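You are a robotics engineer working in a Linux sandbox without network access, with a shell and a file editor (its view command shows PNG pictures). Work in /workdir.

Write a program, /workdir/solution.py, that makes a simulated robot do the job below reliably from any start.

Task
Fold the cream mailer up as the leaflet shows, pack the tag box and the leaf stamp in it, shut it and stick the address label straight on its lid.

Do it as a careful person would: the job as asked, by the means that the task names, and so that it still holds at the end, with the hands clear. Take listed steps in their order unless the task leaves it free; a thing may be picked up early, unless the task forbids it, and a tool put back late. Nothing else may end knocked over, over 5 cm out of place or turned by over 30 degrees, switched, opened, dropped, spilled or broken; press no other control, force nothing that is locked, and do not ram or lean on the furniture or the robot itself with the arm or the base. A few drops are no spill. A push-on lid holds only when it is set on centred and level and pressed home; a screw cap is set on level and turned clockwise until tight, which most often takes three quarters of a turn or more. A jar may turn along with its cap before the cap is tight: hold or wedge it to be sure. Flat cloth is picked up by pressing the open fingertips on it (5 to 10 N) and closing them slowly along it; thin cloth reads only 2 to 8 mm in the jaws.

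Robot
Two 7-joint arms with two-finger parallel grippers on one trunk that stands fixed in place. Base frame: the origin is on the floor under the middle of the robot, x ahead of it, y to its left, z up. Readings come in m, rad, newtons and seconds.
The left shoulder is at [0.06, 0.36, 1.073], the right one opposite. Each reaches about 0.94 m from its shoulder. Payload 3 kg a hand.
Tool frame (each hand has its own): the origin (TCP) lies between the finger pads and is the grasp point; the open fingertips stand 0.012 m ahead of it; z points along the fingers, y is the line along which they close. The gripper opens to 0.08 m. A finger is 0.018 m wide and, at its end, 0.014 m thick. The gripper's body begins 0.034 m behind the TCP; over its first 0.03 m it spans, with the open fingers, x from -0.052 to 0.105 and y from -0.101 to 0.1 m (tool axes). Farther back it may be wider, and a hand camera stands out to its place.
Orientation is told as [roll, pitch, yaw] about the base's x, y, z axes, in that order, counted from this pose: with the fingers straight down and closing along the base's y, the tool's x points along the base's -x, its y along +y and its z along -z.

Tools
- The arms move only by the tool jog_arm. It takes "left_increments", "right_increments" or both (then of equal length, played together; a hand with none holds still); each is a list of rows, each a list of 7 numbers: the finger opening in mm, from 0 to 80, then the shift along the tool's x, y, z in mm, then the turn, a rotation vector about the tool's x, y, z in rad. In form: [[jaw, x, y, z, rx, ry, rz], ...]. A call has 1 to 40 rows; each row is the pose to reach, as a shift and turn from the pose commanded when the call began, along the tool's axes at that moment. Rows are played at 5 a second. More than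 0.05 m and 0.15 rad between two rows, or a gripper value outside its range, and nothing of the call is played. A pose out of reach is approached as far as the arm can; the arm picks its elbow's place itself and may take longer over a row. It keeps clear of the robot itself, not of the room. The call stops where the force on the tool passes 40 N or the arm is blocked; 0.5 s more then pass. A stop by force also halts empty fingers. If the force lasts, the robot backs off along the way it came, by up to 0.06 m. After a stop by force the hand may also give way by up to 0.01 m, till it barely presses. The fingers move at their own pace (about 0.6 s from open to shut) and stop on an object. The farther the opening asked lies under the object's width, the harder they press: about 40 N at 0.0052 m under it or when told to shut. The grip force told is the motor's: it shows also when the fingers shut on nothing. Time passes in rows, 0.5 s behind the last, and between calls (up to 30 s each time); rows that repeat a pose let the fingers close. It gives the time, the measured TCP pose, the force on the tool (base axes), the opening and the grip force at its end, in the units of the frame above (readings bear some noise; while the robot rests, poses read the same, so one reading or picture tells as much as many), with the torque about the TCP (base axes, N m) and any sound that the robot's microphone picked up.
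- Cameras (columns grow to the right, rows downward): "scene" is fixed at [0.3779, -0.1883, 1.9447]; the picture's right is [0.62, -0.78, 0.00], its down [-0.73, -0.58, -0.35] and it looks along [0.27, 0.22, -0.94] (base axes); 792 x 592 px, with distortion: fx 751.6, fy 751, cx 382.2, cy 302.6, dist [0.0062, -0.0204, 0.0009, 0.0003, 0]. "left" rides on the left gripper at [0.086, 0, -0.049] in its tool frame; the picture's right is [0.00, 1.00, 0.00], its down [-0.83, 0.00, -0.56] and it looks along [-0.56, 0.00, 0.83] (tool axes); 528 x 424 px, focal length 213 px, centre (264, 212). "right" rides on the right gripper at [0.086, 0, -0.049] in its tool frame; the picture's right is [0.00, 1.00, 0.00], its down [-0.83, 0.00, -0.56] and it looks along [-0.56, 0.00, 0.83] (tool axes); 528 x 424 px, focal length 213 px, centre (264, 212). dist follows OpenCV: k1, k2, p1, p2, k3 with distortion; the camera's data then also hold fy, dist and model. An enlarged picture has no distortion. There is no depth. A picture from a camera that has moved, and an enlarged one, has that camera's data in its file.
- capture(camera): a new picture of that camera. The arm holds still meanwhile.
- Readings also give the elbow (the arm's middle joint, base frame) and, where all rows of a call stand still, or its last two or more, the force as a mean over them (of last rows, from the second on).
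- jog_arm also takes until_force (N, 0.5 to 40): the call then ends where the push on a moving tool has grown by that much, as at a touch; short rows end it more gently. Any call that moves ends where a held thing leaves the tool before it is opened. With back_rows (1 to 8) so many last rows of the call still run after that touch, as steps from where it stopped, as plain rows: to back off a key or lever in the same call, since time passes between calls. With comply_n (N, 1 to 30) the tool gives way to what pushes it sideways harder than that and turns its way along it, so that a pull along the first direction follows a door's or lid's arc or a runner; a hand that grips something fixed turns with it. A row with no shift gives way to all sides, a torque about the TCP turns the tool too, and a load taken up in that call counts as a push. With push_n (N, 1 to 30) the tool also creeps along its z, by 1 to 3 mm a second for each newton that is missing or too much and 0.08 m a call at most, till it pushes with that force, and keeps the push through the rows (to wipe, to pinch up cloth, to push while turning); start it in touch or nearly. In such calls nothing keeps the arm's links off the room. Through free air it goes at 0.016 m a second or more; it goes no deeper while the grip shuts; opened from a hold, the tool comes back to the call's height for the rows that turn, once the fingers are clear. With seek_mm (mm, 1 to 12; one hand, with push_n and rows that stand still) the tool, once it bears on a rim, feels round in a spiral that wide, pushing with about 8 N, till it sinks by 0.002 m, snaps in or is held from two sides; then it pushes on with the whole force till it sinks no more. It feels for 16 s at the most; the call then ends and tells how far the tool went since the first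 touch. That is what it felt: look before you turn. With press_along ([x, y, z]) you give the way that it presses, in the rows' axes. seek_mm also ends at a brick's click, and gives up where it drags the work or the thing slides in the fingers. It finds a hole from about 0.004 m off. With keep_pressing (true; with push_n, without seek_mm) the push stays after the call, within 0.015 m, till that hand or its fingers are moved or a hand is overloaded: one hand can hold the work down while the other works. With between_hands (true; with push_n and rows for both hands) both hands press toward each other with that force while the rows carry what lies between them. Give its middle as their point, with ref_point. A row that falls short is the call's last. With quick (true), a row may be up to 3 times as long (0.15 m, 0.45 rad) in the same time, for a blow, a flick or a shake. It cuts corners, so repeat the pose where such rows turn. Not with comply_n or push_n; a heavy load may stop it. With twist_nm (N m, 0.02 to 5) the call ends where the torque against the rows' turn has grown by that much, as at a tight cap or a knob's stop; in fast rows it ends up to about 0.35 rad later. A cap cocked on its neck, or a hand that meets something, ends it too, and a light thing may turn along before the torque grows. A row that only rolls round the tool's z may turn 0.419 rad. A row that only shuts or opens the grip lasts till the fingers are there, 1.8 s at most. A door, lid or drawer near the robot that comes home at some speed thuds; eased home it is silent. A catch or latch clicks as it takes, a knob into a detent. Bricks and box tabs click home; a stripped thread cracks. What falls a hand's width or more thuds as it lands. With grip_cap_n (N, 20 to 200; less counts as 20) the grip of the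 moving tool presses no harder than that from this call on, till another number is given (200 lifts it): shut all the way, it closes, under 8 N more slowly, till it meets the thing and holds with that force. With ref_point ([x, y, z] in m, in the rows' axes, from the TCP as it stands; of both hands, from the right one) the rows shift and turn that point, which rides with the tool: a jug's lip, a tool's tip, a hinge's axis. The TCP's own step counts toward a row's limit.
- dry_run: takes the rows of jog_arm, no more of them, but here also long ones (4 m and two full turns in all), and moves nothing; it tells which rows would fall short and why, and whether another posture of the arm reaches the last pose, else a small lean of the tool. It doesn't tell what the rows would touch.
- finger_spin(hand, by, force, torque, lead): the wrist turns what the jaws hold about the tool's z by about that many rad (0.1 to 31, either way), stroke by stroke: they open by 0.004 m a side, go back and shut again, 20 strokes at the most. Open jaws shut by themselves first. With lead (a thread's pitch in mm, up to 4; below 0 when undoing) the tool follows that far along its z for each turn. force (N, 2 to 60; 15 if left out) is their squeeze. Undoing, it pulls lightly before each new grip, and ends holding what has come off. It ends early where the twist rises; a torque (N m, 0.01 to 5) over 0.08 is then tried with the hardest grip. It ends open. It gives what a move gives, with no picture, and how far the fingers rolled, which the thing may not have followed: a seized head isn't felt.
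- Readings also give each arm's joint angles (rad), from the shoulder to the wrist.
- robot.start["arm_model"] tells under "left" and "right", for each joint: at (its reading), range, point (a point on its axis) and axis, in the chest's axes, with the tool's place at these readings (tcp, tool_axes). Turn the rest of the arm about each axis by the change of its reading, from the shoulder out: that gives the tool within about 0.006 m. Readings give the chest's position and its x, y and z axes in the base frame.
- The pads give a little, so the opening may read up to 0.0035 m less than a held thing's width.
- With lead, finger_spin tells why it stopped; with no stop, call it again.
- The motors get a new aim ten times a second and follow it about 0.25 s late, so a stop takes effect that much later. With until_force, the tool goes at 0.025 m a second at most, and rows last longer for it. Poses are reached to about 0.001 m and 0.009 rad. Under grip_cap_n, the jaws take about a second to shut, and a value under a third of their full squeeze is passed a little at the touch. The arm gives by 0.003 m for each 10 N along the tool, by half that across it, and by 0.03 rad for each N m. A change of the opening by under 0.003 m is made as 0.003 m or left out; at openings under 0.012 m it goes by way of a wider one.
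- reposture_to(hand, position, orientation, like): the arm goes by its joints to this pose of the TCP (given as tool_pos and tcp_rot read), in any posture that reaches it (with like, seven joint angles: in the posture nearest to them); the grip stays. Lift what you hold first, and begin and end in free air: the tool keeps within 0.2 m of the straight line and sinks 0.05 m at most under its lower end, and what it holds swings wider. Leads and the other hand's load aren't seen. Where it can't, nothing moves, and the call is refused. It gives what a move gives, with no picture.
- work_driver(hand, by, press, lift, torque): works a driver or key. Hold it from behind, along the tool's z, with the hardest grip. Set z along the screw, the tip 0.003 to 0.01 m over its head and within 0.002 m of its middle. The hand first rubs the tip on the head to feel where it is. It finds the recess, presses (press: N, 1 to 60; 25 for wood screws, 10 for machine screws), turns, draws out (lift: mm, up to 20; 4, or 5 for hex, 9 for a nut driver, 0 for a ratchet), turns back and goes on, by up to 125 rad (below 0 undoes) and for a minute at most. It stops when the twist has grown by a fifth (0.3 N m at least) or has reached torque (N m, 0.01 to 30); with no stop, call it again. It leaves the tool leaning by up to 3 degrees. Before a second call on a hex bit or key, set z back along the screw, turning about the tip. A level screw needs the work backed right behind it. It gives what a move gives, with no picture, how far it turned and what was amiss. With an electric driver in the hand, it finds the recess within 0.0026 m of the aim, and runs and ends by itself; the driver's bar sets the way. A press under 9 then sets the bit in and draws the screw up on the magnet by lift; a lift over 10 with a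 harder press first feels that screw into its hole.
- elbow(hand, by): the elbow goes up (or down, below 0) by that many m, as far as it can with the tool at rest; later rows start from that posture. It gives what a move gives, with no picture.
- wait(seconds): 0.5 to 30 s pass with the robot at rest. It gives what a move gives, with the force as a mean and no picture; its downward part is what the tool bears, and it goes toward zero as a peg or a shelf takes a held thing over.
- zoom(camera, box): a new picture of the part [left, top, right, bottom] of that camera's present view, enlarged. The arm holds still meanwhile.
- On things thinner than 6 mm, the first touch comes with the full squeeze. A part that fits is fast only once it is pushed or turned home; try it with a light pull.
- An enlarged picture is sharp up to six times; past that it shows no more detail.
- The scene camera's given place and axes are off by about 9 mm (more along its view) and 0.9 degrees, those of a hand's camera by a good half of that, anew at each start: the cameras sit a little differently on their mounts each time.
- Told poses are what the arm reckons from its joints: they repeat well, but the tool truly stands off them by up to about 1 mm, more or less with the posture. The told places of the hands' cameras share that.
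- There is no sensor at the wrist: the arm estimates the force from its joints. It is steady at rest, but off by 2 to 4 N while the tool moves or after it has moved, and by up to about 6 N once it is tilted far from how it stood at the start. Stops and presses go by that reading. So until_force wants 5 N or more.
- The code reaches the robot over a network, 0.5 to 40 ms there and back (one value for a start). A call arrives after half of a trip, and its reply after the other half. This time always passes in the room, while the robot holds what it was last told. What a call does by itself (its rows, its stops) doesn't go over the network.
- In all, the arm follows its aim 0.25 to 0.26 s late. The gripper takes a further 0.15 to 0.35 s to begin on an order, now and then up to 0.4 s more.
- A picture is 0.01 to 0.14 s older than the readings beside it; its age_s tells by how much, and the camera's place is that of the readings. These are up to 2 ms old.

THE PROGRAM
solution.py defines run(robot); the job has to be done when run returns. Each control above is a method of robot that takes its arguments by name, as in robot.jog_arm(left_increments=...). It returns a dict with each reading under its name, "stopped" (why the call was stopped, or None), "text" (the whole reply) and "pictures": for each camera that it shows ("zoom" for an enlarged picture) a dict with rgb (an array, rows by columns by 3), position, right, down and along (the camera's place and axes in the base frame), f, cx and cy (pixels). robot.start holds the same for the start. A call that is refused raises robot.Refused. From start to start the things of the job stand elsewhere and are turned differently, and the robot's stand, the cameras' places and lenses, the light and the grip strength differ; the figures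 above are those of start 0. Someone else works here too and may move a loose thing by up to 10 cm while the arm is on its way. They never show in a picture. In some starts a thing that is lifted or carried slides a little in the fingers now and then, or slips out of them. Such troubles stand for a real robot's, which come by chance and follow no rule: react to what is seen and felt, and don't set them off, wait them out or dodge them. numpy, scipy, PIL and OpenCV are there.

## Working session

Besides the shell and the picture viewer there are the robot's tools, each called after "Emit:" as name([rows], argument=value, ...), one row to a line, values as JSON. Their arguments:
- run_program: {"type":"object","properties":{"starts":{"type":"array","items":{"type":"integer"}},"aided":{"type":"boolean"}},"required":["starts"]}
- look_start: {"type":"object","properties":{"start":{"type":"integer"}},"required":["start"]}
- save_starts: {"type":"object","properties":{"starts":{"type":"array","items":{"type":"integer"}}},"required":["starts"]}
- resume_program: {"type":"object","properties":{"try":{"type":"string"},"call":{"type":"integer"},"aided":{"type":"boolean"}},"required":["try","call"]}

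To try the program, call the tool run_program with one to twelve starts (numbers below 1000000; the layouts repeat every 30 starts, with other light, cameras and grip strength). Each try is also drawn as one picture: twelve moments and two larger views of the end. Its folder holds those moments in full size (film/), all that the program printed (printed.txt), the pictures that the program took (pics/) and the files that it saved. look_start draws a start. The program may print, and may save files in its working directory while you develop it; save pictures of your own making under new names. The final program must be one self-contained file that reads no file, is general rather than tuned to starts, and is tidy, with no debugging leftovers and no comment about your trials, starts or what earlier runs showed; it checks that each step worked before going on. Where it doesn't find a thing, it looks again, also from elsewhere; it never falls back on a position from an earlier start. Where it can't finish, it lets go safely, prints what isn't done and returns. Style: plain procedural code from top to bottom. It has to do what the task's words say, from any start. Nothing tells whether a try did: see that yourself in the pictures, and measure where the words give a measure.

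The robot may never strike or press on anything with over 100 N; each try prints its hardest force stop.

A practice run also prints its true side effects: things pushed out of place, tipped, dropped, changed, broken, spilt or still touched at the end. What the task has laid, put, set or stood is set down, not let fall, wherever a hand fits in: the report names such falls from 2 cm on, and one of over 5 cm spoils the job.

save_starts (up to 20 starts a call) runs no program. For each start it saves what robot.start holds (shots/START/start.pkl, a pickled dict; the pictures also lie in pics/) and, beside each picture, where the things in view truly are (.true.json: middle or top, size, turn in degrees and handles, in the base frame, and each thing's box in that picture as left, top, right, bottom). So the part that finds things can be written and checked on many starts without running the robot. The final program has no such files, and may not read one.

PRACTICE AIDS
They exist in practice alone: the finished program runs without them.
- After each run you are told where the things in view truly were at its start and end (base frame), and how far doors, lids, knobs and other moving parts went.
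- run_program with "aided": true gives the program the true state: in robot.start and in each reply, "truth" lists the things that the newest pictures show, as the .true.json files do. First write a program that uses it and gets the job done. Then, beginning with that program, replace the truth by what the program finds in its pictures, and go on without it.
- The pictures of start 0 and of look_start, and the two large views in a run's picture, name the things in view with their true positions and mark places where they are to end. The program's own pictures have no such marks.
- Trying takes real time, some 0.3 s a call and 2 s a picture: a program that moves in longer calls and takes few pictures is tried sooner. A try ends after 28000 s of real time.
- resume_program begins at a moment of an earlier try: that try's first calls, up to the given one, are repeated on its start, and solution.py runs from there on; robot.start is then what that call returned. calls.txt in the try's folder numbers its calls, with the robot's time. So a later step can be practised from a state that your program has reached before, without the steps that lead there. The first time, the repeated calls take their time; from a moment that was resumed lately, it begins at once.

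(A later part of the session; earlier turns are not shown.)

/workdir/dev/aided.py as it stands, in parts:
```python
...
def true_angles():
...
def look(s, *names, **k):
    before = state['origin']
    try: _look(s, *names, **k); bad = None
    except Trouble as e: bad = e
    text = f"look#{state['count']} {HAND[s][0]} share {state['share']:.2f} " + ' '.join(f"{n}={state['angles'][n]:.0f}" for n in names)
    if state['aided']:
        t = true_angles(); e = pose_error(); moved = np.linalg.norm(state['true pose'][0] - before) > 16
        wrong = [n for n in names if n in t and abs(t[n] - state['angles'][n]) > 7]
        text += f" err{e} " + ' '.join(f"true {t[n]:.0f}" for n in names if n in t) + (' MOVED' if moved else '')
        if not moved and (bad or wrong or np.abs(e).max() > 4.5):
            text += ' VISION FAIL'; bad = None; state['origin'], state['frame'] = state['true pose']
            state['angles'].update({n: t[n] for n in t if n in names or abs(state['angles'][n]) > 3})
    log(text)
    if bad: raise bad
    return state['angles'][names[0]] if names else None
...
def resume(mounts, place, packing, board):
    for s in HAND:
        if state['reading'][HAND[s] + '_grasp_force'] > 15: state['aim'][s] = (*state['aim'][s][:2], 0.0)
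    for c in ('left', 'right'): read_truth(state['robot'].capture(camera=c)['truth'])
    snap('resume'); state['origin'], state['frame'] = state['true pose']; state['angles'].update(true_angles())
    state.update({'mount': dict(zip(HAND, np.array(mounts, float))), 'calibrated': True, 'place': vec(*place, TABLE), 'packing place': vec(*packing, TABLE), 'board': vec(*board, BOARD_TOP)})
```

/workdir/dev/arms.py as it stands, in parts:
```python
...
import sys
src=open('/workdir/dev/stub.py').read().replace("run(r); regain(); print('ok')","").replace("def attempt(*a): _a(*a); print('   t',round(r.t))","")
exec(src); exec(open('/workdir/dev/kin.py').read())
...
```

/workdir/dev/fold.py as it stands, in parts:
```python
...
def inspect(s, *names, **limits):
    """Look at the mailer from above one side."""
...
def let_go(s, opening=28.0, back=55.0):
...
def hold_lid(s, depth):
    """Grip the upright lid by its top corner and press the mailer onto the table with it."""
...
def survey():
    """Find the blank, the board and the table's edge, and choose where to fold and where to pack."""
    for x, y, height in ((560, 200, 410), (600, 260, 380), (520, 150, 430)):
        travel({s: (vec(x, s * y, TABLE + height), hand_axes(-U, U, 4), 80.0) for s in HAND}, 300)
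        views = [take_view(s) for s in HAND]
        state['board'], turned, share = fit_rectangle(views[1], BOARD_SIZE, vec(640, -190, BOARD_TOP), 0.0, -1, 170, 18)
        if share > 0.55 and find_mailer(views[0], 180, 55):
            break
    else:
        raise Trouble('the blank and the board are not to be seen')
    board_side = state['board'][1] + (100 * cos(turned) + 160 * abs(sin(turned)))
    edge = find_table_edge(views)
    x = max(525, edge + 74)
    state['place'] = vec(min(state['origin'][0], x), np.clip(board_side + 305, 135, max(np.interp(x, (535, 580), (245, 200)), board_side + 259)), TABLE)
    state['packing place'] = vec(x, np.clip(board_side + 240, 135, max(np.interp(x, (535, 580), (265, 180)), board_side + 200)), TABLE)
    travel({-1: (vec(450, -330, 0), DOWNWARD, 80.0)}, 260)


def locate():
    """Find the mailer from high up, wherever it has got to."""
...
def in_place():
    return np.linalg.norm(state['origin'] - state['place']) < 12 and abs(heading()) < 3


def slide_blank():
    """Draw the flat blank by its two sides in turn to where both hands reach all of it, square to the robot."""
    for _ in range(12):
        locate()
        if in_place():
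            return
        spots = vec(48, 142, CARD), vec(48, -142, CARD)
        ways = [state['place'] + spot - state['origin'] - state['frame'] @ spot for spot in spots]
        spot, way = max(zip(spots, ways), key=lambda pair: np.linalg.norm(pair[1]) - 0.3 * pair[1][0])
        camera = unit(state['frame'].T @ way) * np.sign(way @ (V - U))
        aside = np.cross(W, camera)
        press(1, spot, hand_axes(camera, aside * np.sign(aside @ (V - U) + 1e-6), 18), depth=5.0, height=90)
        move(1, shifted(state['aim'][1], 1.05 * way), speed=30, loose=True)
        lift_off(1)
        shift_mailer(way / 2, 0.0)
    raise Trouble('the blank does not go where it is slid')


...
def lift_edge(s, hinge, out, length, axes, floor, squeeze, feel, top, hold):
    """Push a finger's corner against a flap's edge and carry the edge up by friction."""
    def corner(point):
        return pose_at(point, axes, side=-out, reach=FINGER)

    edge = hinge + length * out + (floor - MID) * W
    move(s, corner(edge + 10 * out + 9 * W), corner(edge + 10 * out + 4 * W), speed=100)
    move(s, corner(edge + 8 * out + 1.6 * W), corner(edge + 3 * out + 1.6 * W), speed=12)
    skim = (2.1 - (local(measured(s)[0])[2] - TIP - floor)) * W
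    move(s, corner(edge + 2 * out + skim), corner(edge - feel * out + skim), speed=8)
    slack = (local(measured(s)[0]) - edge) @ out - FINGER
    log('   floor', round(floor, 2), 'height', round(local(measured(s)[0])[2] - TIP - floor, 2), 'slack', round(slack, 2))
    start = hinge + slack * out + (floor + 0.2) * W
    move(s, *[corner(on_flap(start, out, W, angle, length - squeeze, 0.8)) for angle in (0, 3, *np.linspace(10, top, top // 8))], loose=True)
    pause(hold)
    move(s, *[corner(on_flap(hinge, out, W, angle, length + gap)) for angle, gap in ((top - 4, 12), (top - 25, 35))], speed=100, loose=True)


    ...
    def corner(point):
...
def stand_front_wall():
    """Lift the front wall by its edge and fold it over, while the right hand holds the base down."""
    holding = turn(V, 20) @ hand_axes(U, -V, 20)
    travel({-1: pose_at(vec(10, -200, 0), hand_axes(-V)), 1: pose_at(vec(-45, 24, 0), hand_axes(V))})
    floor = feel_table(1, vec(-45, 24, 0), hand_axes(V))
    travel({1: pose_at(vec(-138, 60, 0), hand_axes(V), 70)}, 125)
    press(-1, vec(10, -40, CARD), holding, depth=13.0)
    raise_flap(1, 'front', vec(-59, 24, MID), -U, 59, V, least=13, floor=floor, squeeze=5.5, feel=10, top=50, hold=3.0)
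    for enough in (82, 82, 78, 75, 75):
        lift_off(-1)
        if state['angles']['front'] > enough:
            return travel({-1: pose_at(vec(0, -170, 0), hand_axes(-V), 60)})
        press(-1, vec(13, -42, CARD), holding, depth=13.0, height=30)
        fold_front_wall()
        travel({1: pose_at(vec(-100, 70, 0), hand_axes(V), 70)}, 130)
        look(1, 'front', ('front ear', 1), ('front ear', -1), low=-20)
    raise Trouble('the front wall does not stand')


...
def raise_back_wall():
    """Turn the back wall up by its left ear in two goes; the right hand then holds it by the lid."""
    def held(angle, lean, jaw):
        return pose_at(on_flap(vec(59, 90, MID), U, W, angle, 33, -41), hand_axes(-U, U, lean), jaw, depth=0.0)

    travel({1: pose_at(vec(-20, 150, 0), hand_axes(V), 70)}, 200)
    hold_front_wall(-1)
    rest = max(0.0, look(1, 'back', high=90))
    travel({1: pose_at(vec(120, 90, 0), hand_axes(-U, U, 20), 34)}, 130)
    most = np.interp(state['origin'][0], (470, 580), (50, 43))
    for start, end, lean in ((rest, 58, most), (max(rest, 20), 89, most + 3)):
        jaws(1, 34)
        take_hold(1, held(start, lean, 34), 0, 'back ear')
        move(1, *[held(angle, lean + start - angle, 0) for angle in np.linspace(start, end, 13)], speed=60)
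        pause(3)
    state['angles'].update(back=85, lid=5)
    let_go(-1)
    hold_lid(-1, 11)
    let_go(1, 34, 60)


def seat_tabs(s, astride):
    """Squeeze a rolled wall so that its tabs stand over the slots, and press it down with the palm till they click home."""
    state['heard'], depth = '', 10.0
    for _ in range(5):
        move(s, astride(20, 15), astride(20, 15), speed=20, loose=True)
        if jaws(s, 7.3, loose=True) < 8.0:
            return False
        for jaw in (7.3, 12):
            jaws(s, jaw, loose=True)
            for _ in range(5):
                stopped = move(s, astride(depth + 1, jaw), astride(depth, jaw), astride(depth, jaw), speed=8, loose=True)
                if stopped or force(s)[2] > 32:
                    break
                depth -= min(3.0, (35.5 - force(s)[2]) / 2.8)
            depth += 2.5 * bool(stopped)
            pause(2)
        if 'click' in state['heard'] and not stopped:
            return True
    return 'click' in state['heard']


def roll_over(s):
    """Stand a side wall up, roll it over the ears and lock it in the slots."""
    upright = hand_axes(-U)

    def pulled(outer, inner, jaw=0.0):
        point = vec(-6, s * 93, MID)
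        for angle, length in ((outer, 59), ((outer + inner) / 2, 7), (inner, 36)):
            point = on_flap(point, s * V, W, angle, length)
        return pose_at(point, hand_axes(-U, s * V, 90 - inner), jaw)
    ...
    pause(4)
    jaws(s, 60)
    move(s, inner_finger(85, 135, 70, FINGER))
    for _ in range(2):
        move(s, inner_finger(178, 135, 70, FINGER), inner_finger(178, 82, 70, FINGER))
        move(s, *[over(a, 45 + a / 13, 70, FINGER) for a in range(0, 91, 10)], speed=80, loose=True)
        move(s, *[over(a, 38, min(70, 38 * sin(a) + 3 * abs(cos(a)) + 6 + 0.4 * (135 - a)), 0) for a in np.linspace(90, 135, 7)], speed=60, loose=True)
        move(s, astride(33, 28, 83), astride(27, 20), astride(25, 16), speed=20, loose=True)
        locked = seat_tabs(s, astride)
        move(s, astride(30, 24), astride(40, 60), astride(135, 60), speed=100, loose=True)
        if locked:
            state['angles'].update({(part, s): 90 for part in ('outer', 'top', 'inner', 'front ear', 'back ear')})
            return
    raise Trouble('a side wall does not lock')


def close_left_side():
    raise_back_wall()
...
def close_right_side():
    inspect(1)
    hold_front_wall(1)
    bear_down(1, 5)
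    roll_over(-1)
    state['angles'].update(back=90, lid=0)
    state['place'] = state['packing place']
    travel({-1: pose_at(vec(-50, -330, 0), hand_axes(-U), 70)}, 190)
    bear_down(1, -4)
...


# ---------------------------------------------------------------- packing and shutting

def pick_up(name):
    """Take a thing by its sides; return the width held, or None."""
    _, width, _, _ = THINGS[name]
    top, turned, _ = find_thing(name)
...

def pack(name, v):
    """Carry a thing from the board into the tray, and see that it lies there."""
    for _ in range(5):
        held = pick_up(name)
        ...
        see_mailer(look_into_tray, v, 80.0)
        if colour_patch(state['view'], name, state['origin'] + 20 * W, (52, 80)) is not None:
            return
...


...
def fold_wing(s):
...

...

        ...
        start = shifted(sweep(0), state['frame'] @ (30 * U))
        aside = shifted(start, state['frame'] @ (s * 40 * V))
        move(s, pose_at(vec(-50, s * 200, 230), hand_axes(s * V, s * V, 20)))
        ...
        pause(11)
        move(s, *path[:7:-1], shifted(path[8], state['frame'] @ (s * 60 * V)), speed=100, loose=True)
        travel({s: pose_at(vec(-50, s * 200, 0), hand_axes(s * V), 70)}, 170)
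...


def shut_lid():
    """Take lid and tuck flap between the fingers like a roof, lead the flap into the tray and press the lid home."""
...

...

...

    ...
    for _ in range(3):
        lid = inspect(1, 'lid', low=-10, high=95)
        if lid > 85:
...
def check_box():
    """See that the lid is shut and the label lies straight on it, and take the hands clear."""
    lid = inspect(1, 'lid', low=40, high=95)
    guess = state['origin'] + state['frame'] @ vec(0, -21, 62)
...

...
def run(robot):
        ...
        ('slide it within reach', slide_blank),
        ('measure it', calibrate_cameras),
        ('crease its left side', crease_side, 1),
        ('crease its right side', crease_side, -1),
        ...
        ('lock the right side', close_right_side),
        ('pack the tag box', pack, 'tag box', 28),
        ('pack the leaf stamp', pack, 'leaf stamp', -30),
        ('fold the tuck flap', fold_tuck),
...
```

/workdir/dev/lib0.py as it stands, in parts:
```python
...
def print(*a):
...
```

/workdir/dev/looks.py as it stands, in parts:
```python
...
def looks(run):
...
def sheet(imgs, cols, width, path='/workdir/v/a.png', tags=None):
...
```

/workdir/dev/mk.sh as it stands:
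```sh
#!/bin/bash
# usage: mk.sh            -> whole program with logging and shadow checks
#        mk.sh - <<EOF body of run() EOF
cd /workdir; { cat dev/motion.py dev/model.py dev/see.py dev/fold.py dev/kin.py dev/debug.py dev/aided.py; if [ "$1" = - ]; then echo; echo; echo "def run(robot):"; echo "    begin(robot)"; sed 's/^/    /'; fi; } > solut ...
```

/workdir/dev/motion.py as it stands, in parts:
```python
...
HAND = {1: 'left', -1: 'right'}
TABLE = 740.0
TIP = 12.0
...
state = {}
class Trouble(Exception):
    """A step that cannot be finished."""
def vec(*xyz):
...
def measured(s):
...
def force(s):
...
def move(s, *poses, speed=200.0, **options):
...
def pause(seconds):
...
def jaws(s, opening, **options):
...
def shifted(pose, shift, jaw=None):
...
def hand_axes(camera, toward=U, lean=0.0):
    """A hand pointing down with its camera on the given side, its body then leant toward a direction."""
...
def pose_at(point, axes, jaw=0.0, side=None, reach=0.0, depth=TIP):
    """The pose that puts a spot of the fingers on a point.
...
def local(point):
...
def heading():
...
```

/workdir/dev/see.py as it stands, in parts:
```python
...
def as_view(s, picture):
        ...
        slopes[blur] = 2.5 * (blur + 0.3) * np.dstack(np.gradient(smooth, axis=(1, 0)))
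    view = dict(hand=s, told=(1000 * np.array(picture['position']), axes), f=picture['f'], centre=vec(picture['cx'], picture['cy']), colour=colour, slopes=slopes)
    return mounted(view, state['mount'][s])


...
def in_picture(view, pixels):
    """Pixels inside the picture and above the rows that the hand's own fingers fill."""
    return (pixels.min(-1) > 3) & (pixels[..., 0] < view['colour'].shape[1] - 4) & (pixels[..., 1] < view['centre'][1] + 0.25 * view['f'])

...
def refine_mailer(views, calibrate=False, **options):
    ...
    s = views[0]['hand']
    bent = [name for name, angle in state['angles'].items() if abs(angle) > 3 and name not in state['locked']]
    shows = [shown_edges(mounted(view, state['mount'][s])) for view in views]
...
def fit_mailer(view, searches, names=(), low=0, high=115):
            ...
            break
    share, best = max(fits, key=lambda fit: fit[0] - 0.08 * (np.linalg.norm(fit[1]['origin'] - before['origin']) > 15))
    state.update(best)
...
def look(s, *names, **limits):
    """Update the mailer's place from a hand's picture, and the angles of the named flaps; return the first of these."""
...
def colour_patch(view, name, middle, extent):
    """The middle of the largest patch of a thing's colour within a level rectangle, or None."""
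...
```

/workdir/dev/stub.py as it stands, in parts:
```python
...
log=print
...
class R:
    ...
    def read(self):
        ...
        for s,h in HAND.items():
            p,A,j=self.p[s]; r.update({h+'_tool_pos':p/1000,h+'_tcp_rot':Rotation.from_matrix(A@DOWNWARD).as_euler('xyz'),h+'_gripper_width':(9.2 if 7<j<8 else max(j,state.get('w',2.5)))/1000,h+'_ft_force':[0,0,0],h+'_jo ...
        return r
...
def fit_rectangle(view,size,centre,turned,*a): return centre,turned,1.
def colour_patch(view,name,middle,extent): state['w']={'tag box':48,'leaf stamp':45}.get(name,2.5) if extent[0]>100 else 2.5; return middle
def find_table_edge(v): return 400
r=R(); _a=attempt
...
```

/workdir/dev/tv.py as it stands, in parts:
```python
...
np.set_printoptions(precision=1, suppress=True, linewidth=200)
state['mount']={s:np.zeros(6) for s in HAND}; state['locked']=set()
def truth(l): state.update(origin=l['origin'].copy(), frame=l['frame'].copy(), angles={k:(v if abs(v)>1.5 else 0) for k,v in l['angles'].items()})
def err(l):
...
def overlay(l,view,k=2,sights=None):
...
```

```bash
cd /workdir && python3 - <<'E'
p='dev/fold.py'; t=open(p).read()
def rep(a,b,n=1):
    global t
    assert t.count(a)==n,(a,t.count(a)); t=t.replace(a,b)
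rep("""    state['place'] = vec(min(state['origin'][0], x), np.clip(board_side + 305, 135, max(np.interp(x, (535, 580), (245, 200)), board_side + 259)), TABLE)
""","""    state['place'] = vec(min(state['origin'][0], x), np.clip(board_side + 315, 135, max(np.interp(x, (535, 580), (250, 225)), board_side + 267)), TABLE)
""")
rep("""    return np.linalg.norm(state['origin'] - state['place']) < 12 and abs(heading()) < 3
""","""    return np.all(np.abs(state['origin'] - state['place']) < (11, 6, 1)) and abs(heading()) < 3
""")
rep("""    for _ in range(12):
        locate()""","""    for _ in range(16):
        locate()""")
rep("""        ('measure it', calibrate_cameras),
""","""        ('calibrate the cameras on it', calibrate_cameras),
        ('measure its place again', survey),
        ('square it up', slide_blank),
""")
rep("""    move(s, corner(edge + 8 * out + 1.6 * W), corner(edge + 3 * out + 1.6 * W), speed=12)
""","""    if local(measured(s)[0])[2] - TIP - floor > 6:
        state['place'] = state['place'] - 10 * state['frame'] @ out
        raise Trouble('there is no room for the fingers beside the blank')
    move(s, corner(edge + 8 * out + 1.6 * W), corner(edge + 3 * out + 1.6 * W), speed=12)
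""")
rep("for enough in (82, 82, 78, 75, 75):","for enough in (82, 82, 75, 65):")
rep("""        look(1, 'front', ('front ear', 1), ('front ear', -1), low=-20)
""","""        state['angles'].update({('front ear', s): -12.0 for s in HAND})
        look(1, 'front')
""")
rep("""    hold_lid(-1, 11)
    let_go(1, 34, 60)
""","""    hold_lid(-1, 11)
    let_go(1, 34, 60)
    move(-1, shifted(state['aim'][-1], -2.5 * state['frame'][:, 0]), speed=15)
""")
a=t.index("def seat_tabs"); b=t.index("def roll_over")
t=t[:a]+'''def seat_tabs(s):
    """Guide a rolled wall's tabs over the slots between the fingers and press it down with the palm till they click home.

    Return whether the wall was under the palm.
    """
    def astride(w, jaw):
        return pose_at(vec(-6, v, w), hand_axes(-U), jaw)

    state['heard'], v, depth = '', s * 90.5, 10.0
    for guiding in 3 * (9.4, 9.0, 9.7):
        move(s, astride(20, 15), astride(20, 15), speed=20, loose=True)
        jaws(s, guiding, loose=True)
        v = np.clip(local(measured(s)[0])[1], v - 2, v + 2)
        for jaw in (guiding, guiding + 3.2):
            jaws(s, jaw, loose=True)
            for _ in range(5):
                stopped = move(s, astride(depth + 1, jaw), astride(depth, jaw), astride(depth, jaw), speed=8, loose=True)
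                if local(measured(s)[0])[2] < 22:
                    return False
                if stopped or force(s)[2] > 31:
                    break
                depth -= min(3.0, (34.5 - force(s)[2]) / 2.8)
            depth += 2.5 * bool(stopped)
            pause(2)
        if 'click' in state['heard']:
            return True
    raise Trouble('a side wall does not lock')


def lock(*names):
    state['angles'].update(dict.fromkeys(names, 90.0))
    state['locked'].update(names)


'''+t[b:]
rep("""        locked = seat_tabs(s, astride)
""","""        seated = seat_tabs(s)
""")
rep("""        if locked:
            state['angles'].update({(part, s): 90 for part in ('outer', 'top', 'inner', 'front ear', 'back ear')})
            return
    raise Trouble('a side wall does not lock')


def close_left""","""        if seated:
            return lock(*[(part, s) for part in ('outer', 'top', 'inner', 'front ear', 'back ear')])
    raise Trouble('a side wall does not roll over')


def close_left""")
rep("""    state['angles'].update(back=90, lid=0)
""","""    lock('front', 'back')
    state['angles']['lid'] = 0.0
""")
rep("aside = shifted(start, state['frame'] @ (s * 40 * V))","aside = shifted(start, state['frame'] @ (s * 40 * V + 35 * W))")
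rep("shifted(path[8], state['frame'] @ (s * 60 * V))","shifted(path[8], state['frame'] @ (s * 60 * V + 40 * W))")
rep("""def shut_lid():""","""def lid_angle():
    \"\"\"Look how far the lid is shut; it is open as long as something shows in the tray.\"\"\"
    inspect(1, 'lid', low=-10, high=95)
    if any(colour_patch(state['view'], name, state['origin'] + 20 * W, (52, 80)) is not None for name in GOODS):
        look(1, 'lid', low=-10, high=75)
    return state['angles']['lid']


def shut_lid():""")
rep("lid = inspect(1, 'lid', low=-10, high=95)","lid = lid_angle()")
rep("lid = inspect(1, 'lid', low=40, high=95)","lid = lid_angle()")
rep("""def pack(name, v):
    \"\"\"Carry a thing from the board into the tray, and see that it lies there.\"\"\"
""","""def pack(name):
    \"\"\"Carry a thing from the board into the tray, and see that it lies there.\"\"\"
    v = GOODS[name]
""")
rep("pack, 'tag box', 28)","pack, 'tag box')"); rep("pack, 'leaf stamp', -30)","pack, 'leaf stamp')")
rep("""# ---------------------------------------------------------------- packing and shutting
""","""# ---------------------------------------------------------------- packing and shutting
# Each thing to be packed, and the v of its place in the tray.
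GOODS = {'tag box': 28, 'leaf stamp': -30}

""")
open(p,'w').write(t)
E
cat > /tmp/c5.py <<'E'
exec(open('dev/tv.py').read())
import copy
state['calibrated']=True
_f=fit_mailer
def fit_mailer(*a,**k):
    state['share']=_f(*a,**k); return state['share']
parts=[(p,s) for p in ('outer','top','inner','front ear','back ear') for s in HAND]+['front','back']
for s in (116,93,117,102,90,107,97,103,99,115):
  out=str(s)
  for k,l in enumerate(looks(f'057_start{s}')):
    if l['kind']=='look' and l['angles'].get(('outer',-1),0)>80:
        state.update(copy.deepcopy(l['belief'])); state['locked']=set(parts); state['angles'].update(dict.fromkeys(parts,90.))
        take_view=lambda s: as_view(s,l['picture'])
        try: a=look(l['s'],*l['names'],**(l['limits'] or {}))
        except Trouble: a=-99
        n=l['names'][0] if l['names'] else ''
        if n=='lid':
            seen=[colour_patch(state['view'],g,state['origin']+20*W,(52,80)) is not None for g in ('tag box','leaf stamp')]
            out+=f" LID {a:.0f}/{l['angles'][n]:.0f} {''.join('ny'[x] for x in seen)}"
        elif n and abs(a-l['angles'][n])>5: out+=f" {n} {a:.0f}/{l['angles'][n]:.0f}"
        out+=f" {state['share']:.2f}"+(f"{err(l)}" if np.abs(err(l)).max()>3 else '')
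  print(out,flush=True)
E
python3 /tmp/c5.py; grep -A12 "== pack the tag" runs/057_start116/log.txt | cut -c1-150
```

```text
116 0.63 0.89 0.89 0.89 0.89 0.87 0.77 ('wing', 1) 98/93 0.71 0.79 0.78 LID -1/-1 yy 0.87 0.88 LID 93/92 nn 0.95 0.89 LID 93/92 nn 0.92
93 0.65 0.86 0.90 0.90 0.86 0.87 0.76 ('wing', 1) 99/92 0.70 0.80 0.83 LID -2/-0 yy 0.87 0.85 LID 93/91 nn 0.94 0.92 LID 93/92 nn 0.92[0.2 3.1 0. ]
117 0.80 0.87 0.85 0.87 0.86 0.87 0.74 ('wing', 1) 97/92 0.74 0.79 ('wing', -1) 94/89 0.81 LID -1/-1 yy 0.89 0.88 LID 93/91 nn 0.93 0.85 LID 93/92 nn 0.93
102 0.69 0.90 0.92 0.94 0.90 0.88 0.77 0.62[ 6.7 -2.7  6.1] 0.74 ('wing', -1) 97/92 0.77 LID -1/-1 yy 0.92 0.92 LID 89/91 nn 0.92 0.94 LID 93/92 nn 0.94
90 0.66 0.85 0.87 0.86 0.84 0.85 0.72 ('wing', 1) 98/93 0.71 0.71 0.76 LID -1/-1 yy 0.88 0.88 LID 93/92 nn 0.94 0.92 LID 93/92 nn 0.95
107 0.81 0.86 0.81 0.81 0.87 0.85 0.74 0.73 0.82 0.79 LID 0/-1 yy 0.89 0.90 LID 93/92 nn 0.89 0.91 LID 92/92 nn 0.90
97 0.74 0.87 0.83 0.80 0.92 0.89 0.74 0.72 0.74 0.77 LID -1/-1 yy 0.87 0.89 LID 94/91 yn 0.95 0.94 LID 94/92 yn 0.94
103 0.73 0.88 0.82 0.83 0.87 0.89 0.75 0.68 0.80 0.82 LID -2/-1 yy 0.89 0.83 LID 93/92 nn 0.94 0.91 LID 93/92 nn 0.94
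99 0.80 0.89 0.89 0.88 0.84 0.90 0.87 0.85 0.75 0.63[ 9.9 -5.   6.3] 0.78 ('wing', -1) 95/90 0.78 LID -1/-1 yy 0.88 0.84 LID 93/91 nn 0.95 0.88 LID 93/92 nn 0.92
115 0.70 0.89 0.87 0.85 0.86 0.88 0.77 0.73 0.77 ('wing', -1) 97/92 0.78 LID -2/-1 yy 0.86 0.86 LID 93/91 nn 0.92 0.95 LID 93/92 nn 0.93
== pack the tag box
  t690 R[ 105 -340  254] j80.0
  t691 R[ 104 -340  250] j80.0
  t692 R[  67 -289  255] j80.0
  t693 R[  68 -289  150] j80.0
thing#41 tag box [515.6 -66.9 766. ] -0.3 share 1.00 [ 0.6 -0.9  9. ] 0.0
  t697 R[  -9 -288   48] j73.7
  t699 R[  -9 -288   38] e[0.3 0.3 8.7] F[-3  0  4] j73.7 stopped in row 4 (right hand): the force on the tool changed by as much as was asked; the co
  t700 R[  -9 -288   38] j79.6
  t703 R[ 105 -341  253] e[ 0.8 -1.3 -1.6] j79.6
  t703 R[ 104 -339  255] j79.6
  t704 R[ 105 -339  248] j79.6
  t706 R[ 117 -332  255] j79.6
```

```bash
cd /workdir && cat > /tmp/c6.py <<'E'
exec(open('dev/tv.py').read())
import copy
state['calibrated']=True
parts=[(p,s) for p in ('outer','top','inner','front ear','back ear') for s in HAND]+['front','back']
ims=[];tags=[]
def sel(s,f,i): return [(k,l) for k,l in enumerate(looks(f'057_start{s}')) if l['kind']=='look' and f(l)][i]
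for s,f,i in ((102,lambda l:l['names']==(('wing',1),),1),(99,lambda l:l['names']==(('wing',1),),1),(116,lambda l:l['angles'].get(('outer',-1),0)>80,0),(97,lambda l:l['names']==('lid',),1)):
    k,l=sel(s,f,i); state.update(copy.deepcopy(l['belief'])); state['angles'].update({n:l['angles'][n] for n in l['names']}); state['angles'].update(dict.fromkeys(parts,90.))
    print(s,k,{n:round(v) for n,v in state['angles'].items() if abs(v-l['angles'].get(n,v))>2},{n:round(v) for n,v in l['angles'].items() if abs(v-state['angles'][n])>2},err(l))
    view=as_view(l['s'],l['picture']); im=overlay(l,view,4); ims.append(im[300:1160,500:1700] if s!=116 else im[200:1160,300:1800]); tags.append(f'{s} {k}')
sheet(ims,2,800,tags=tags)
E
python3 /tmp/c6.py
```

```text
102 50 {'tuck': 76, ('inner', -1): 90} {'tuck': 71, ('inner', -1): 92} [-2.5 -0.9  0.2]
99 53 {} {} [-0.8 -0.7  0.6]
116 44 {} {} [1.  2.1 0. ]
97 53 {('top', 1): 90, ('wing', -1): 96, ('top', -1): 90} {('top', 1): 87, ('top', -1): 87, ('wing', -1): 93} [-0.5  0.2 -0.1]
```

View /workdir/v/a.png

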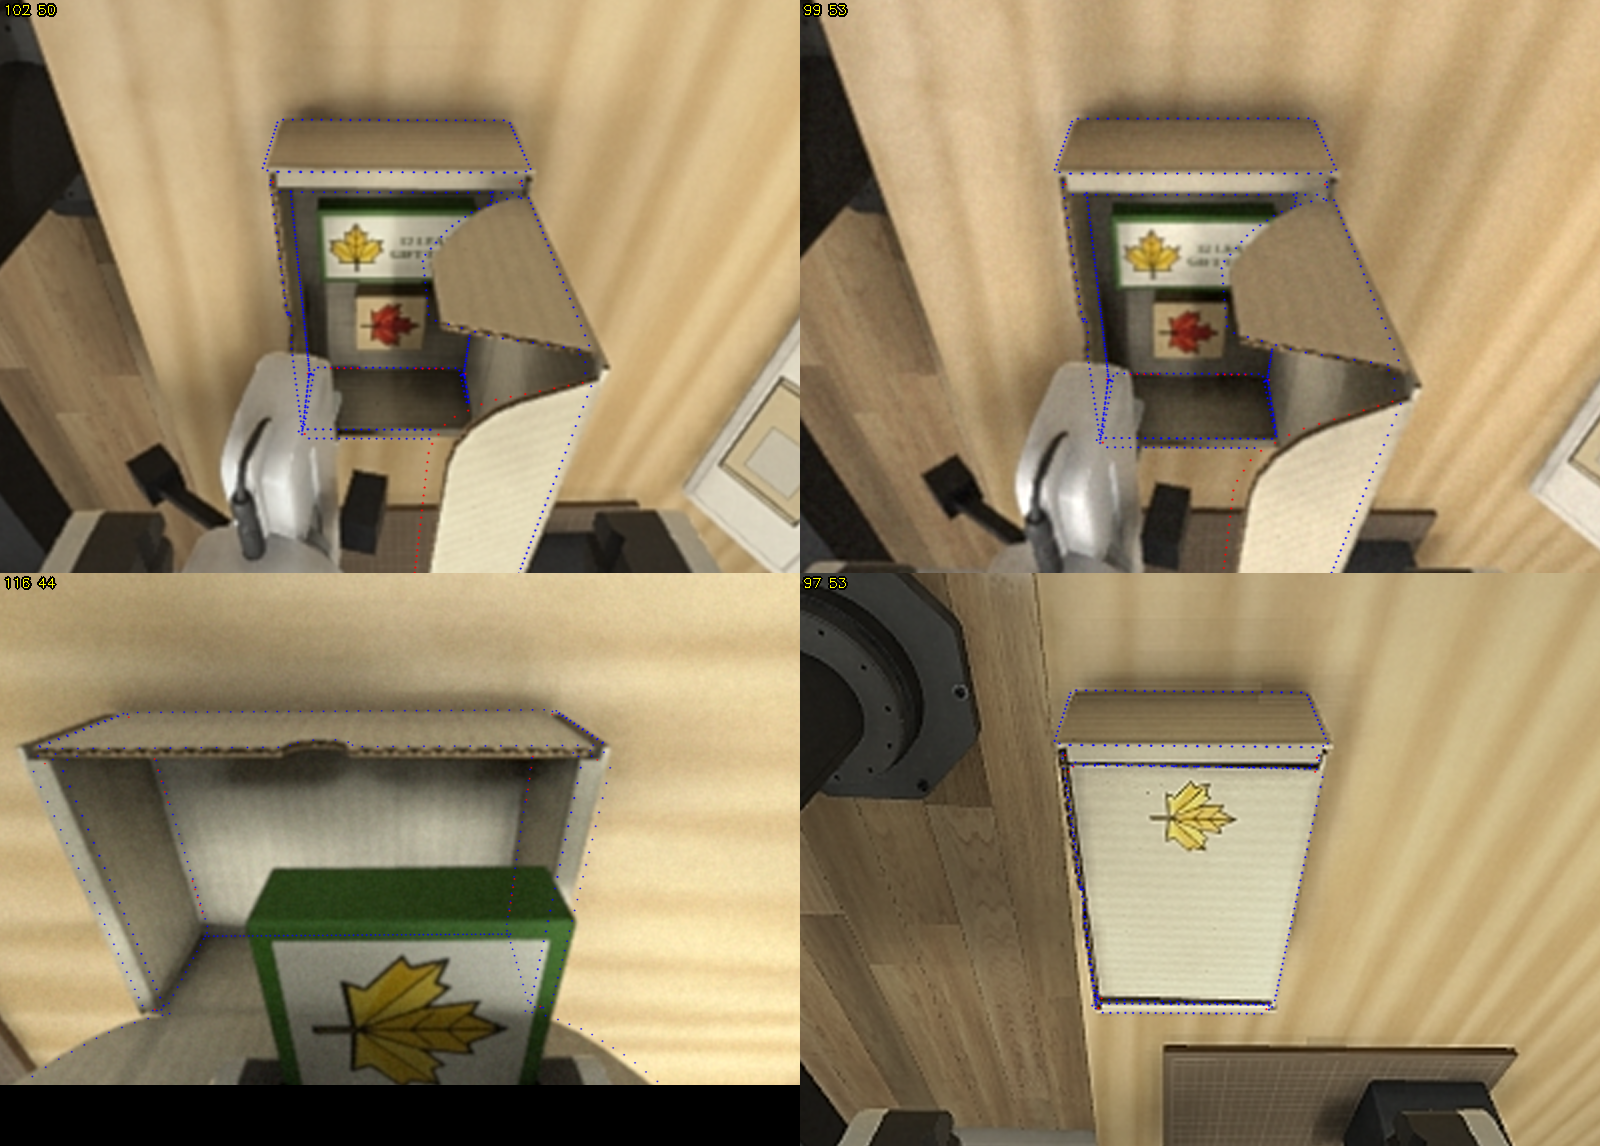

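```bash
cd /workdir && python3 - <<'E'
def edit(p,pairs):
    t=open(p).read()
    for a,b in pairs:
        assert t.count(a)==1,(a,t.count(a)); t=t.replace(a,b)
    open(p,'w').write(t)
edit('dev/see.py',[
("if abs(angle) > 3 and name not in state['locked']]","if angle and name not in state['locked']]"),
("""colour=colour, slopes=slopes)
""","""colour=colour, slopes=slopes)
    view['last row'] = picture['cy'] + picture['f'] * (-0.12 if s == -1 and state['load'] else 0.25)
"""),
("above the rows that the hand's own fingers fill.","above the rows that the hand's own fingers, or its load, fill."),
("(pixels[..., 1] < view['centre'][1] + 0.25 * view['f'])","(pixels[..., 1] < view['last row'])"),
("fit[0] - 0.08 * (np.linalg.norm(fit[1]['origin'] - before['origin']) > 15))","fit[0] - min(0.08, 0.006 * np.linalg.norm(fit[1]['origin'] - before['origin'])))"),
])
edit('dev/fold.py',[
("state['angles']['lid'] = 0.0","state['angles']['lid'] = -1.0"),
("it is open as long as something shows in the tray.","it is open as long as the stamp's red shows in the tray."),
("if any(colour_patch(state['view'], name, state['origin'] + 20 * W, (52, 80)) is not None for name in GOODS):","if in_tray('leaf stamp'):"),
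("if colour_patch(state['view'], name, state['origin'] + 20 * W, (52, 80)) is not None:","if in_tray(name):"),
("def pack(name):","def in_tray(name):\n    return colour_patch(state['view'], name, state['origin'] + 20 * W, (52, 80)) is not None\n\n\ndef pack(name):"),
])
edit('dev/tv.py',[("state['locked']=set()","state['locked']=set(); state['load']=None")])
E
sed -i "s/state\['angles'\].update(dict.fromkeys(parts,90.))/state['angles'].update(dict.fromkeys(parts,90.)); state['angles']['lid']=state['angles']['lid'] or -1.; state['load']=(1,) if 40<l['hands'][-1][2]<52 and l['s']==-1 else None/" /tmp/c5.py; python3 /tmp/c5.py
```

```text
116 0.86 0.89 0.88 0.89 0.90 0.86 0.76 0.74 0.80 0.78 LID -1/-1 yy 0.86 0.87 LID 93/92 nn 0.95 0.89 LID 93/92 nn 0.92
93 0.86 0.86 0.87 0.91 0.86 0.85 0.74 ('wing', 1) 98/92 0.73 0.81 0.83 LID -0/-0 yy 0.86 0.85 LID 93/91 nn 0.94 0.92 LID 93/92 nn 0.92[0.2 3.1 0. ]
117 0.86 0.87 0.86 0.87 0.87 0.88 0.74 0.72 0.80 0.81 LID -1/-1 yy 0.88 0.89 LID 93/91 nn 0.93 0.85 LID 93/92 nn 0.93
102 0.90 0.90 0.92 0.94 0.92 0.85 0.75 0.78 0.78 0.76 LID -1/-1 yy 0.92 0.91 LID 89/91 nn 0.92 0.94 LID 93/92 nn 0.94
90 0.88 0.85 0.86 0.86 0.86 0.84 0.72 ('wing', 1) 98/93 0.75 0.71 ('wing', -1) 97/92 0.78 LID -1/-1 yy 0.88 0.88 LID 93/92 nn 0.94 0.92 LID 93/92 nn 0.95
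107 0.85 0.85 0.84 0.81 0.89 0.86 0.73 0.75 0.82 0.79 LID 0/-1 yy 0.89 0.89 LID 93/92 nn 0.89 0.91 LID 92/92 nn 0.90
97 0.87 0.87 0.86 0.80 0.91 0.87 0.72 0.75 0.77 0.76 LID -1/-1 yy 0.88 0.87 LID 94/91 yn 0.95 0.94 LID 94/92 yn 0.94
103 0.86 0.89 0.78 0.85 0.88 0.86 0.75 0.72 0.83 0.81 LID -1/-1 yy 0.85 0.83 LID 93/92 nn 0.94 0.91 LID 93/92 nn 0.94
99 0.85 0.90 0.89 0.88 0.86 0.90 0.87 0.85 0.76 0.74 0.80 0.78 LID -1/-1 yy 0.88 0.90 LID 93/91 nn 0.95 0.88 LID 93/92 nn 0.92
115 0.90 0.90 0.89 0.85 0.86 0.85 0.76 0.74 0.78 0.80 LID -1/-1 yy 0.83 0.87 LID 93/91 nn 0.92 0.95 LID 93/92 nn 0.93
```

```bash
cd /workdir && python3 - <<'E'
p='dev/aided.py'; t=open(p).read()
a=t.index("            text += ' VISION FAIL'"); b=t.index("    log(text)\n    if bad")
t=t[:a]+"            text += ' VISION FAIL'\n"+t[b:]
t=t.replace("state['angles'].update(true_angles())","state['angles'].update({k: v if abs(v) > 1.5 else 0.0 for k, v in true_angles().items()})")
open(p,'w').write(t)
p='dev/stub.py'; t=open(p).read()
t=t.replace("h+'_tool_pos':p/1000","h+'_tool_pos':(p+(p[2]<765 and 8<j<14)*(769-p[2])*W)/1000")
t=t.replace("return middle\n","return None if name=='leaf stamp' and 'lid' in seen else middle\n")
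open(p,'w').write(t)
E
python3 dev/stub.py | tail -32 | tr '\n' ' '; dev/mk.sh; (python3 dev/reg.py 0 057_start116 057_start102 057_start90 057_start107 057_start97 057_start115 > v/reg.txt 2>&1 &)
```

```text
   floor -2.0 height 0.5 slack -4.5    t 189 == stand the front wall up    floor -2.0 height 0.5 slack -10.0    t 258 == fold the right front ear in    t 286 == fold the left front ear in    t 314 == raise the back wall and lock the left side    t 405 == lock the right side    t 469 == pack the tag box    t 489 == pack the leaf stamp    t 509 == fold the tuck flap    t 547 == fold the left wing    t 586 == fold the right wing    t 626 == shut the lid    t 655 == stick the label on hanging [  0. -14. 115.] 0.0 1.0    t 716 == check the box laid [  0. -21.  62.] 0.0 1.0    t 722 ok 
```

Emit:
run_program(starts=[149,136,121,124,125,126,128,130,131,144,143,138], aided=true)

```text
start 149: the program ran to its end; ended at 1078 s after 667 calls; force stops 1, the hardest at 40 N; side effects: none; picture: runs/063_start149/film.png
truly, at the start (base frame, m): cream mailer middle [0.652, 0.3, 0.741], turned -60.0 degrees; tag box middle [0.614, -0.076, 0.757], turned -4.0 degrees; cream mailer inside top [0.656, 0.302, 0.743], turned -60.0 degrees; leaf stamp middle [0.607, -0.176, 0.758], turned -90.0 degrees; address label middle [0.741, -0.135, 0.824], turned -94.0 degrees; cream mailer left front ear middle [0.519, 0.357, 0.741], turned to -0.0 degrees (shut 90.0, open 0.0); cream mailer front wall middle [0.576, 0.256, 0.741], turned to 0.0 degrees (shut 90.0, open 0.0); brown project board middle [0.705, -0.133, 0.744], turned -94.0 degrees; label feeder middle [0.791, -0.139, 0.786], turned -94.0 degrees; cream mailer left outer wall middle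 [0.591, 0.406, 0.741], turned to -0.0 degrees (shut 90.0, open 0.0); cream mailer right front ear middle [0.635, 0.156, 0.741], turned to -0.0 degrees (shut 90.0, open 0.0); cream mailer left wall top middle [0.575, 0.435, 0.741], turned to 0.0 degrees (shut 90.0, open 0.0); cream mailer left inner wall middle [0.559, 0.463, 0.741], turned to 0.0 degrees (shut 90.0, open 0.0); cream mailer right outer wall middle [0.714, 0.193, 0.741], turned to -0.0 degrees (shut 90.0, open 0.0); cream mailer left back ear middle [0.67, 0.444, 0.741], turned to 0.0 degrees (shut 90.0, open 0.0); cream mailer back wall middle [0.729, 0.344, 0.741], turned to -0.0 degrees (shut 90.0, open 0.0)
truly, at the end (base frame, m): cream mailer middle [0.565, 0.205, 0.741], turned -88.0 degrees; address label middle [0.566, 0.184, 0.8], turned -88.0 degrees; cream mailer right wall top middle [0.569, 0.114, 0.801], turned to 86.5 degrees (shut 90.0, open 0.0); cream mailer left wall top middle [0.562, 0.295, 0.801], turned to 86.9 degrees (shut 90.0, open 0.0); cream mailer right front ear middle [0.536, 0.113, 0.77], turned to 89.5 degrees (shut 90.0, open 0.0); cream mailer right outer wall middle [0.569, 0.111, 0.771], turned to 89.5 degrees (shut 90.0, open 0.0); cream mailer left front ear middle [0.529, 0.293, 0.77], turned to 89.5 degrees (shut 90.0, open 0.0); cream mailer left outer wall middle [0.562, 0.298, 0.771], turned to 89.5 degrees (shut 90.0, open 0.0); cream mailer right inner wall middle [0.569, 0.118, 0.772], turned to 92.8 degrees (shut 90.0, open 0.0); cream mailer right lid wing middle [0.569, 0.123, 0.776], turned to 91.1 degrees (shut 90.0, open 0.0); cream mailer left inner wall middle [0.562, 0.291, 0.772], turned to 92.4 degrees (shut 90.0, open 0.0); cream mailer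 left lid wing middle [0.563, 0.286, 0.776], turned to 91.5 degrees (shut 90.0, open 0.0); brown project board middle [0.705, -0.133, 0.744], turned -94.0 degrees; cream mailer lid middle [0.566, 0.205, 0.798], turned to 91.5 degrees (shut 90.0, open 0.0); felt pad middle [0.677, 0.663, 0.764], turned -90.0 degrees; cream mailer front wall middle [0.506, 0.202, 0.771], turned to 89.4 degrees (shut 90.0, open 0.0)
truly, parts that move: cream mailer left front ear turns from 90 (shut) to 0 (open) degrees: -0 at the start, -24.3 to 151.6 on the way, 89.5 at the end; cream mailer front wall turns from 90 (shut) to 0 (open) degrees: 0 at the start, -0.8 to 145 on the way, 89.4 at the end; cream mailer left outer wall turns from 90 (shut) to 0 (open) degrees: -0 at the start, -0.1 to 90.5 on the way, 89.5 at the end; cream mailer right front ear turns from 90 (shut) to 0 (open) degrees: -0 at the start, -24.3 to 151.7 on the way, 89.5 at the end; cream mailer left wall top turns from 90 (shut) to 0 (open) degrees: 0 at the start, -2.1 to 90.7 on the way, 86.9 at the end; cream mailer left inner wall turns from 90 (shut) to 0 (open) degrees: 0 at the start, 0 to 127.7 on the way, 92.4 at the end; cream mailer right outer wall turns from 90 (shut) to 0 (open) degrees: -0 at the start, -0.1 to 90.5 on the way, 89.5 at the end; cream mailer left back ear turns from 90 (shut) to 0 (open) degrees: 0 at the start, 0 to 153.3 on the way, 89.5 at the end

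start 136: the program ran to its end; ended at 844 s after 569 calls; force stops 1, the hardest at 40 N; side effects: none; picture: runs/063_start136/film.png
truly, at the start (base frame, m): cream mailer middle [0.574, 0.319, 0.741], turned -91.0 degrees; tag box middle [0.61, -0.032, 0.757], turned -2.0 degrees; cream mailer inside top [0.578, 0.319, 0.743], turned -91.0 degrees; leaf stamp middle [0.606, -0.132, 0.758], turned -88.0 degrees; address label middle [0.738, -0.087, 0.824], turned -92.0 degrees; cream mailer front wall middle [0.485, 0.321, 0.741], turned to 0.0 degrees (shut 90.0, open 0.0); cream mailer right front ear middle [0.484, 0.205, 0.741], turned to -0.0 degrees (shut 90.0, open 0.0); cream mailer left front ear middle [0.489, 0.437, 0.741], turned to -0.0 degrees (shut 90.0, open 0.0); cream mailer right outer wall middle [0.571, 0.196, 0.741], turned to -0.0 degrees (shut 90.0, open 0.0); cream mailer right wall top middle [0.57, 0.163, 0.741], turned to 0.0 degrees (shut 90.0, open 0.0); cream mailer left outer wall middle [0.576, 0.442, 0.741], turned to -0.0 degrees (shut 90.0, open 0.0); cream mailer back wall middle [0.662, 0.317, 0.741], turned to -0.0 degrees (shut 90.0, open 0.0); cream mailer right inner wall middle [0.57, 0.131, 0.741], turned to 0.0 degrees (shut 90.0, open 0.0); cream mailer left wall top middle [0.577, 0.475, 0.741], turned to 0.0 degrees (shut 90.0, open 0.0); cream mailer right back ear middle [0.658, 0.201, 0.741], turned to 0.0 degrees (shut 90.0, open 0.0); label feeder middle [0.788, -0.089, 0.786], turned -92.0 degrees
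truly, at the end (base frame, m): cream mailer middle [0.527, 0.259, 0.741], turned -90.0 degrees; tag box middle [0.684, -0.041, 0.757], turned -2.0 degrees; cream mailer inside top [0.531, 0.259, 0.743], turned -90.0 degrees; leaf stamp middle [0.606, -0.132, 0.758], turned -88.0 degrees; address label middle [0.739, -0.087, 0.824], turned -92.0 degrees; cream mailer right lid wing middle [0.587, 0.156, 0.859], turned to -0.3 degrees (shut 90.0, open 0.0); cream mailer left lid wing middle [0.587, 0.363, 0.859], turned to 0.2 degrees (shut 90.0, open 0.0); cream mailer right wall top middle [0.527, 0.169, 0.801], turned to 87.6 degrees (shut 90.0, open 0.0); cream mailer left wall top middle [0.528, 0.35, 0.801], turned to 89.8 degrees (shut 90.0, open 0.0); cream mailer tuck flap middle [0.587, 0.259, 0.941], turned to 0.0 degrees (shut 90.0, open 0.0); cream mailer right front ear middle [0.495, 0.169, 0.77], turned to 89.5 degrees (shut 90.0, open 0.0); cream mailer right outer wall middle [0.527, 0.166, 0.771], turned to 89.5 degrees (shut 90.0, open 0.0); cream mailer left front ear middle [0.495, 0.349, 0.77], turned to 89.5 degrees (shut 90.0, open 0.0); cream mailer left outer wall middle [0.528, 0.353, 0.771], turned to 89.5 degrees (shut 90.0, open 0.0); cream mailer right inner wall middle [0.527, 0.173, 0.772], turned to 91.6 degrees (shut 90.0, open 0.0); cream mailer left inner wall middle [0.528, 0.346, 0.772], turned to 89.5 degrees (shut 90.0, open 0.0)
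truly, parts that move: cream mailer front wall turns from 90 (shut) to 0 (open) degrees: 0 at the start, -0.1 to 143.9 on the way, 89.9 at the end; cream mailer right front ear turns from 90 (shut) to 0 (open) degrees: -0 at the start, -21.3 to 153.8 on the way, 89.5 at the end; cream mailer left front ear turns from 90 (shut) to 0 (open) degrees: -0 at the start, -21.3 to 151.3 on the way, 89.5 at the end; cream mailer right outer wall turns from 90 (shut) to 0 (open) degrees: -0 at the start, -0.1 to 90.5 on the way, 89.5 at the end; cream mailer right wall top turns from 90 (shut) to 0 (open) degrees: 0 at the start, -2.3 to 89.6 on the way, 87.6 at the end; cream mailer left outer wall turns from 90 (shut) to 0 (open) degrees: -0 at the start, -0.1 to 90.5 on the way, 89.5 at the end; cream mailer back wall turns from 90 (shut) to 0 (open) degrees: -0 at the start, -0 to 89.4 on the way, 89.4 at the end; cream mailer right inner wall turns from 90 (shut) to 0 (open) degrees: 0 at the start, 0 to 129 on the way, 91.6 at the end
Stopped: the tag box is not in the tray. Not done: pack the tag box; pack the leaf stamp; fold the tuck flap; fold the left wing; fold the right wing; shut the lid; stick the label on; check the box

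start 121: the program ran to its end; ended at 954 s after 593 calls; force stops 0; side effects: none; picture: runs/063_start121/film.png
truly, at the start (base frame, m): cream mailer middle [0.6, 0.258, 0.741], turned -109.0 degrees; tag box middle [0.619, -0.143, 0.757], turned 2.0 degrees; cream mailer inside top [0.604, 0.257, 0.743], turned -109.0 degrees; leaf stamp middle [0.622, -0.243, 0.758], turned -84.0 degrees; address label middle [0.751, -0.189, 0.824], turned -88.0 degrees; cream mailer front wall middle [0.517, 0.287, 0.741], turned to 0.0 degrees (shut 90.0, open 0.0); cream mailer left front ear middle [0.557, 0.397, 0.741], turned to -0.0 degrees (shut 90.0, open 0.0); brown project board middle [0.715, -0.19, 0.744], turned -88.0 degrees; cream mailer left outer wall middle [0.641, 0.374, 0.741], turned to -0.0 degrees (shut 90.0, open 0.0); cream mailer right front ear middle [0.479, 0.178, 0.741], turned to -0.0 degrees (shut 90.0, open 0.0); cream mailer left wall top middle [0.652, 0.405, 0.741], turned to 0.0 degrees (shut 90.0, open 0.0); cream mailer right outer wall middle [0.559, 0.142, 0.741], turned to -0.0 degrees (shut 90.0, open 0.0); label feeder middle [0.801, -0.188, 0.786], turned -88.0 degrees; cream mailer left inner wall middle [0.663, 0.435, 0.741], turned to 0.0 degrees (shut 90.0, open 0.0); cream mailer back wall middle [0.684, 0.228, 0.741], turned to -0.0 degrees (shut 90.0, open 0.0); cream mailer left back ear middle [0.721, 0.338, 0.741], turned to 0.0 degrees (shut 90.0, open 0.0)
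truly, at the end (base frame, m): cream mailer middle [0.519, 0.157, 0.741], turned -91.0 degrees; address label middle [0.518, 0.136, 0.8], turned -89.0 degrees; cream mailer right wall top middle [0.518, 0.067, 0.801], turned to 86.4 degrees (shut 90.0, open 0.0); cream mailer left wall top middle [0.52, 0.247, 0.801], turned to 88.1 degrees (shut 90.0, open 0.0); cream mailer right front ear middle [0.485, 0.067, 0.77], turned to 89.5 degrees (shut 90.0, open 0.0); cream mailer right outer wall middle [0.518, 0.063, 0.771], turned to 89.5 degrees (shut 90.0, open 0.0); cream mailer left front ear middle [0.487, 0.247, 0.77], turned to 89.5 degrees (shut 90.0, open 0.0); cream mailer left outer wall middle [0.52, 0.25, 0.771], turned to 89.5 degrees (shut 90.0, open 0.0); cream mailer right inner wall middle [0.518, 0.07, 0.772], turned to 92.9 degrees (shut 90.0, open 0.0); cream mailer right lid wing middle [0.519, 0.076, 0.776], turned to 93.3 degrees (shut 90.0, open 0.0); cream mailer left inner wall middle [0.52, 0.243, 0.772], turned to 91.2 degrees (shut 90.0, open 0.0); cream mailer left lid wing middle [0.52, 0.238, 0.776], turned to 91.1 degrees (shut 90.0, open 0.0); felt pad middle [0.627, 0.613, 0.764], turned -90.0 degrees; cream mailer lid middle [0.52, 0.157, 0.798], turned to 91.5 degrees (shut 90.0, open 0.0); cream mailer front wall middle [0.459, 0.157, 0.771], turned to 89.4 degrees (shut 90.0, open 0.0); cream mailer tuck flap middle [0.463, 0.157, 0.77], turned to 88.0 degrees (shut 90.0, open 0.0)
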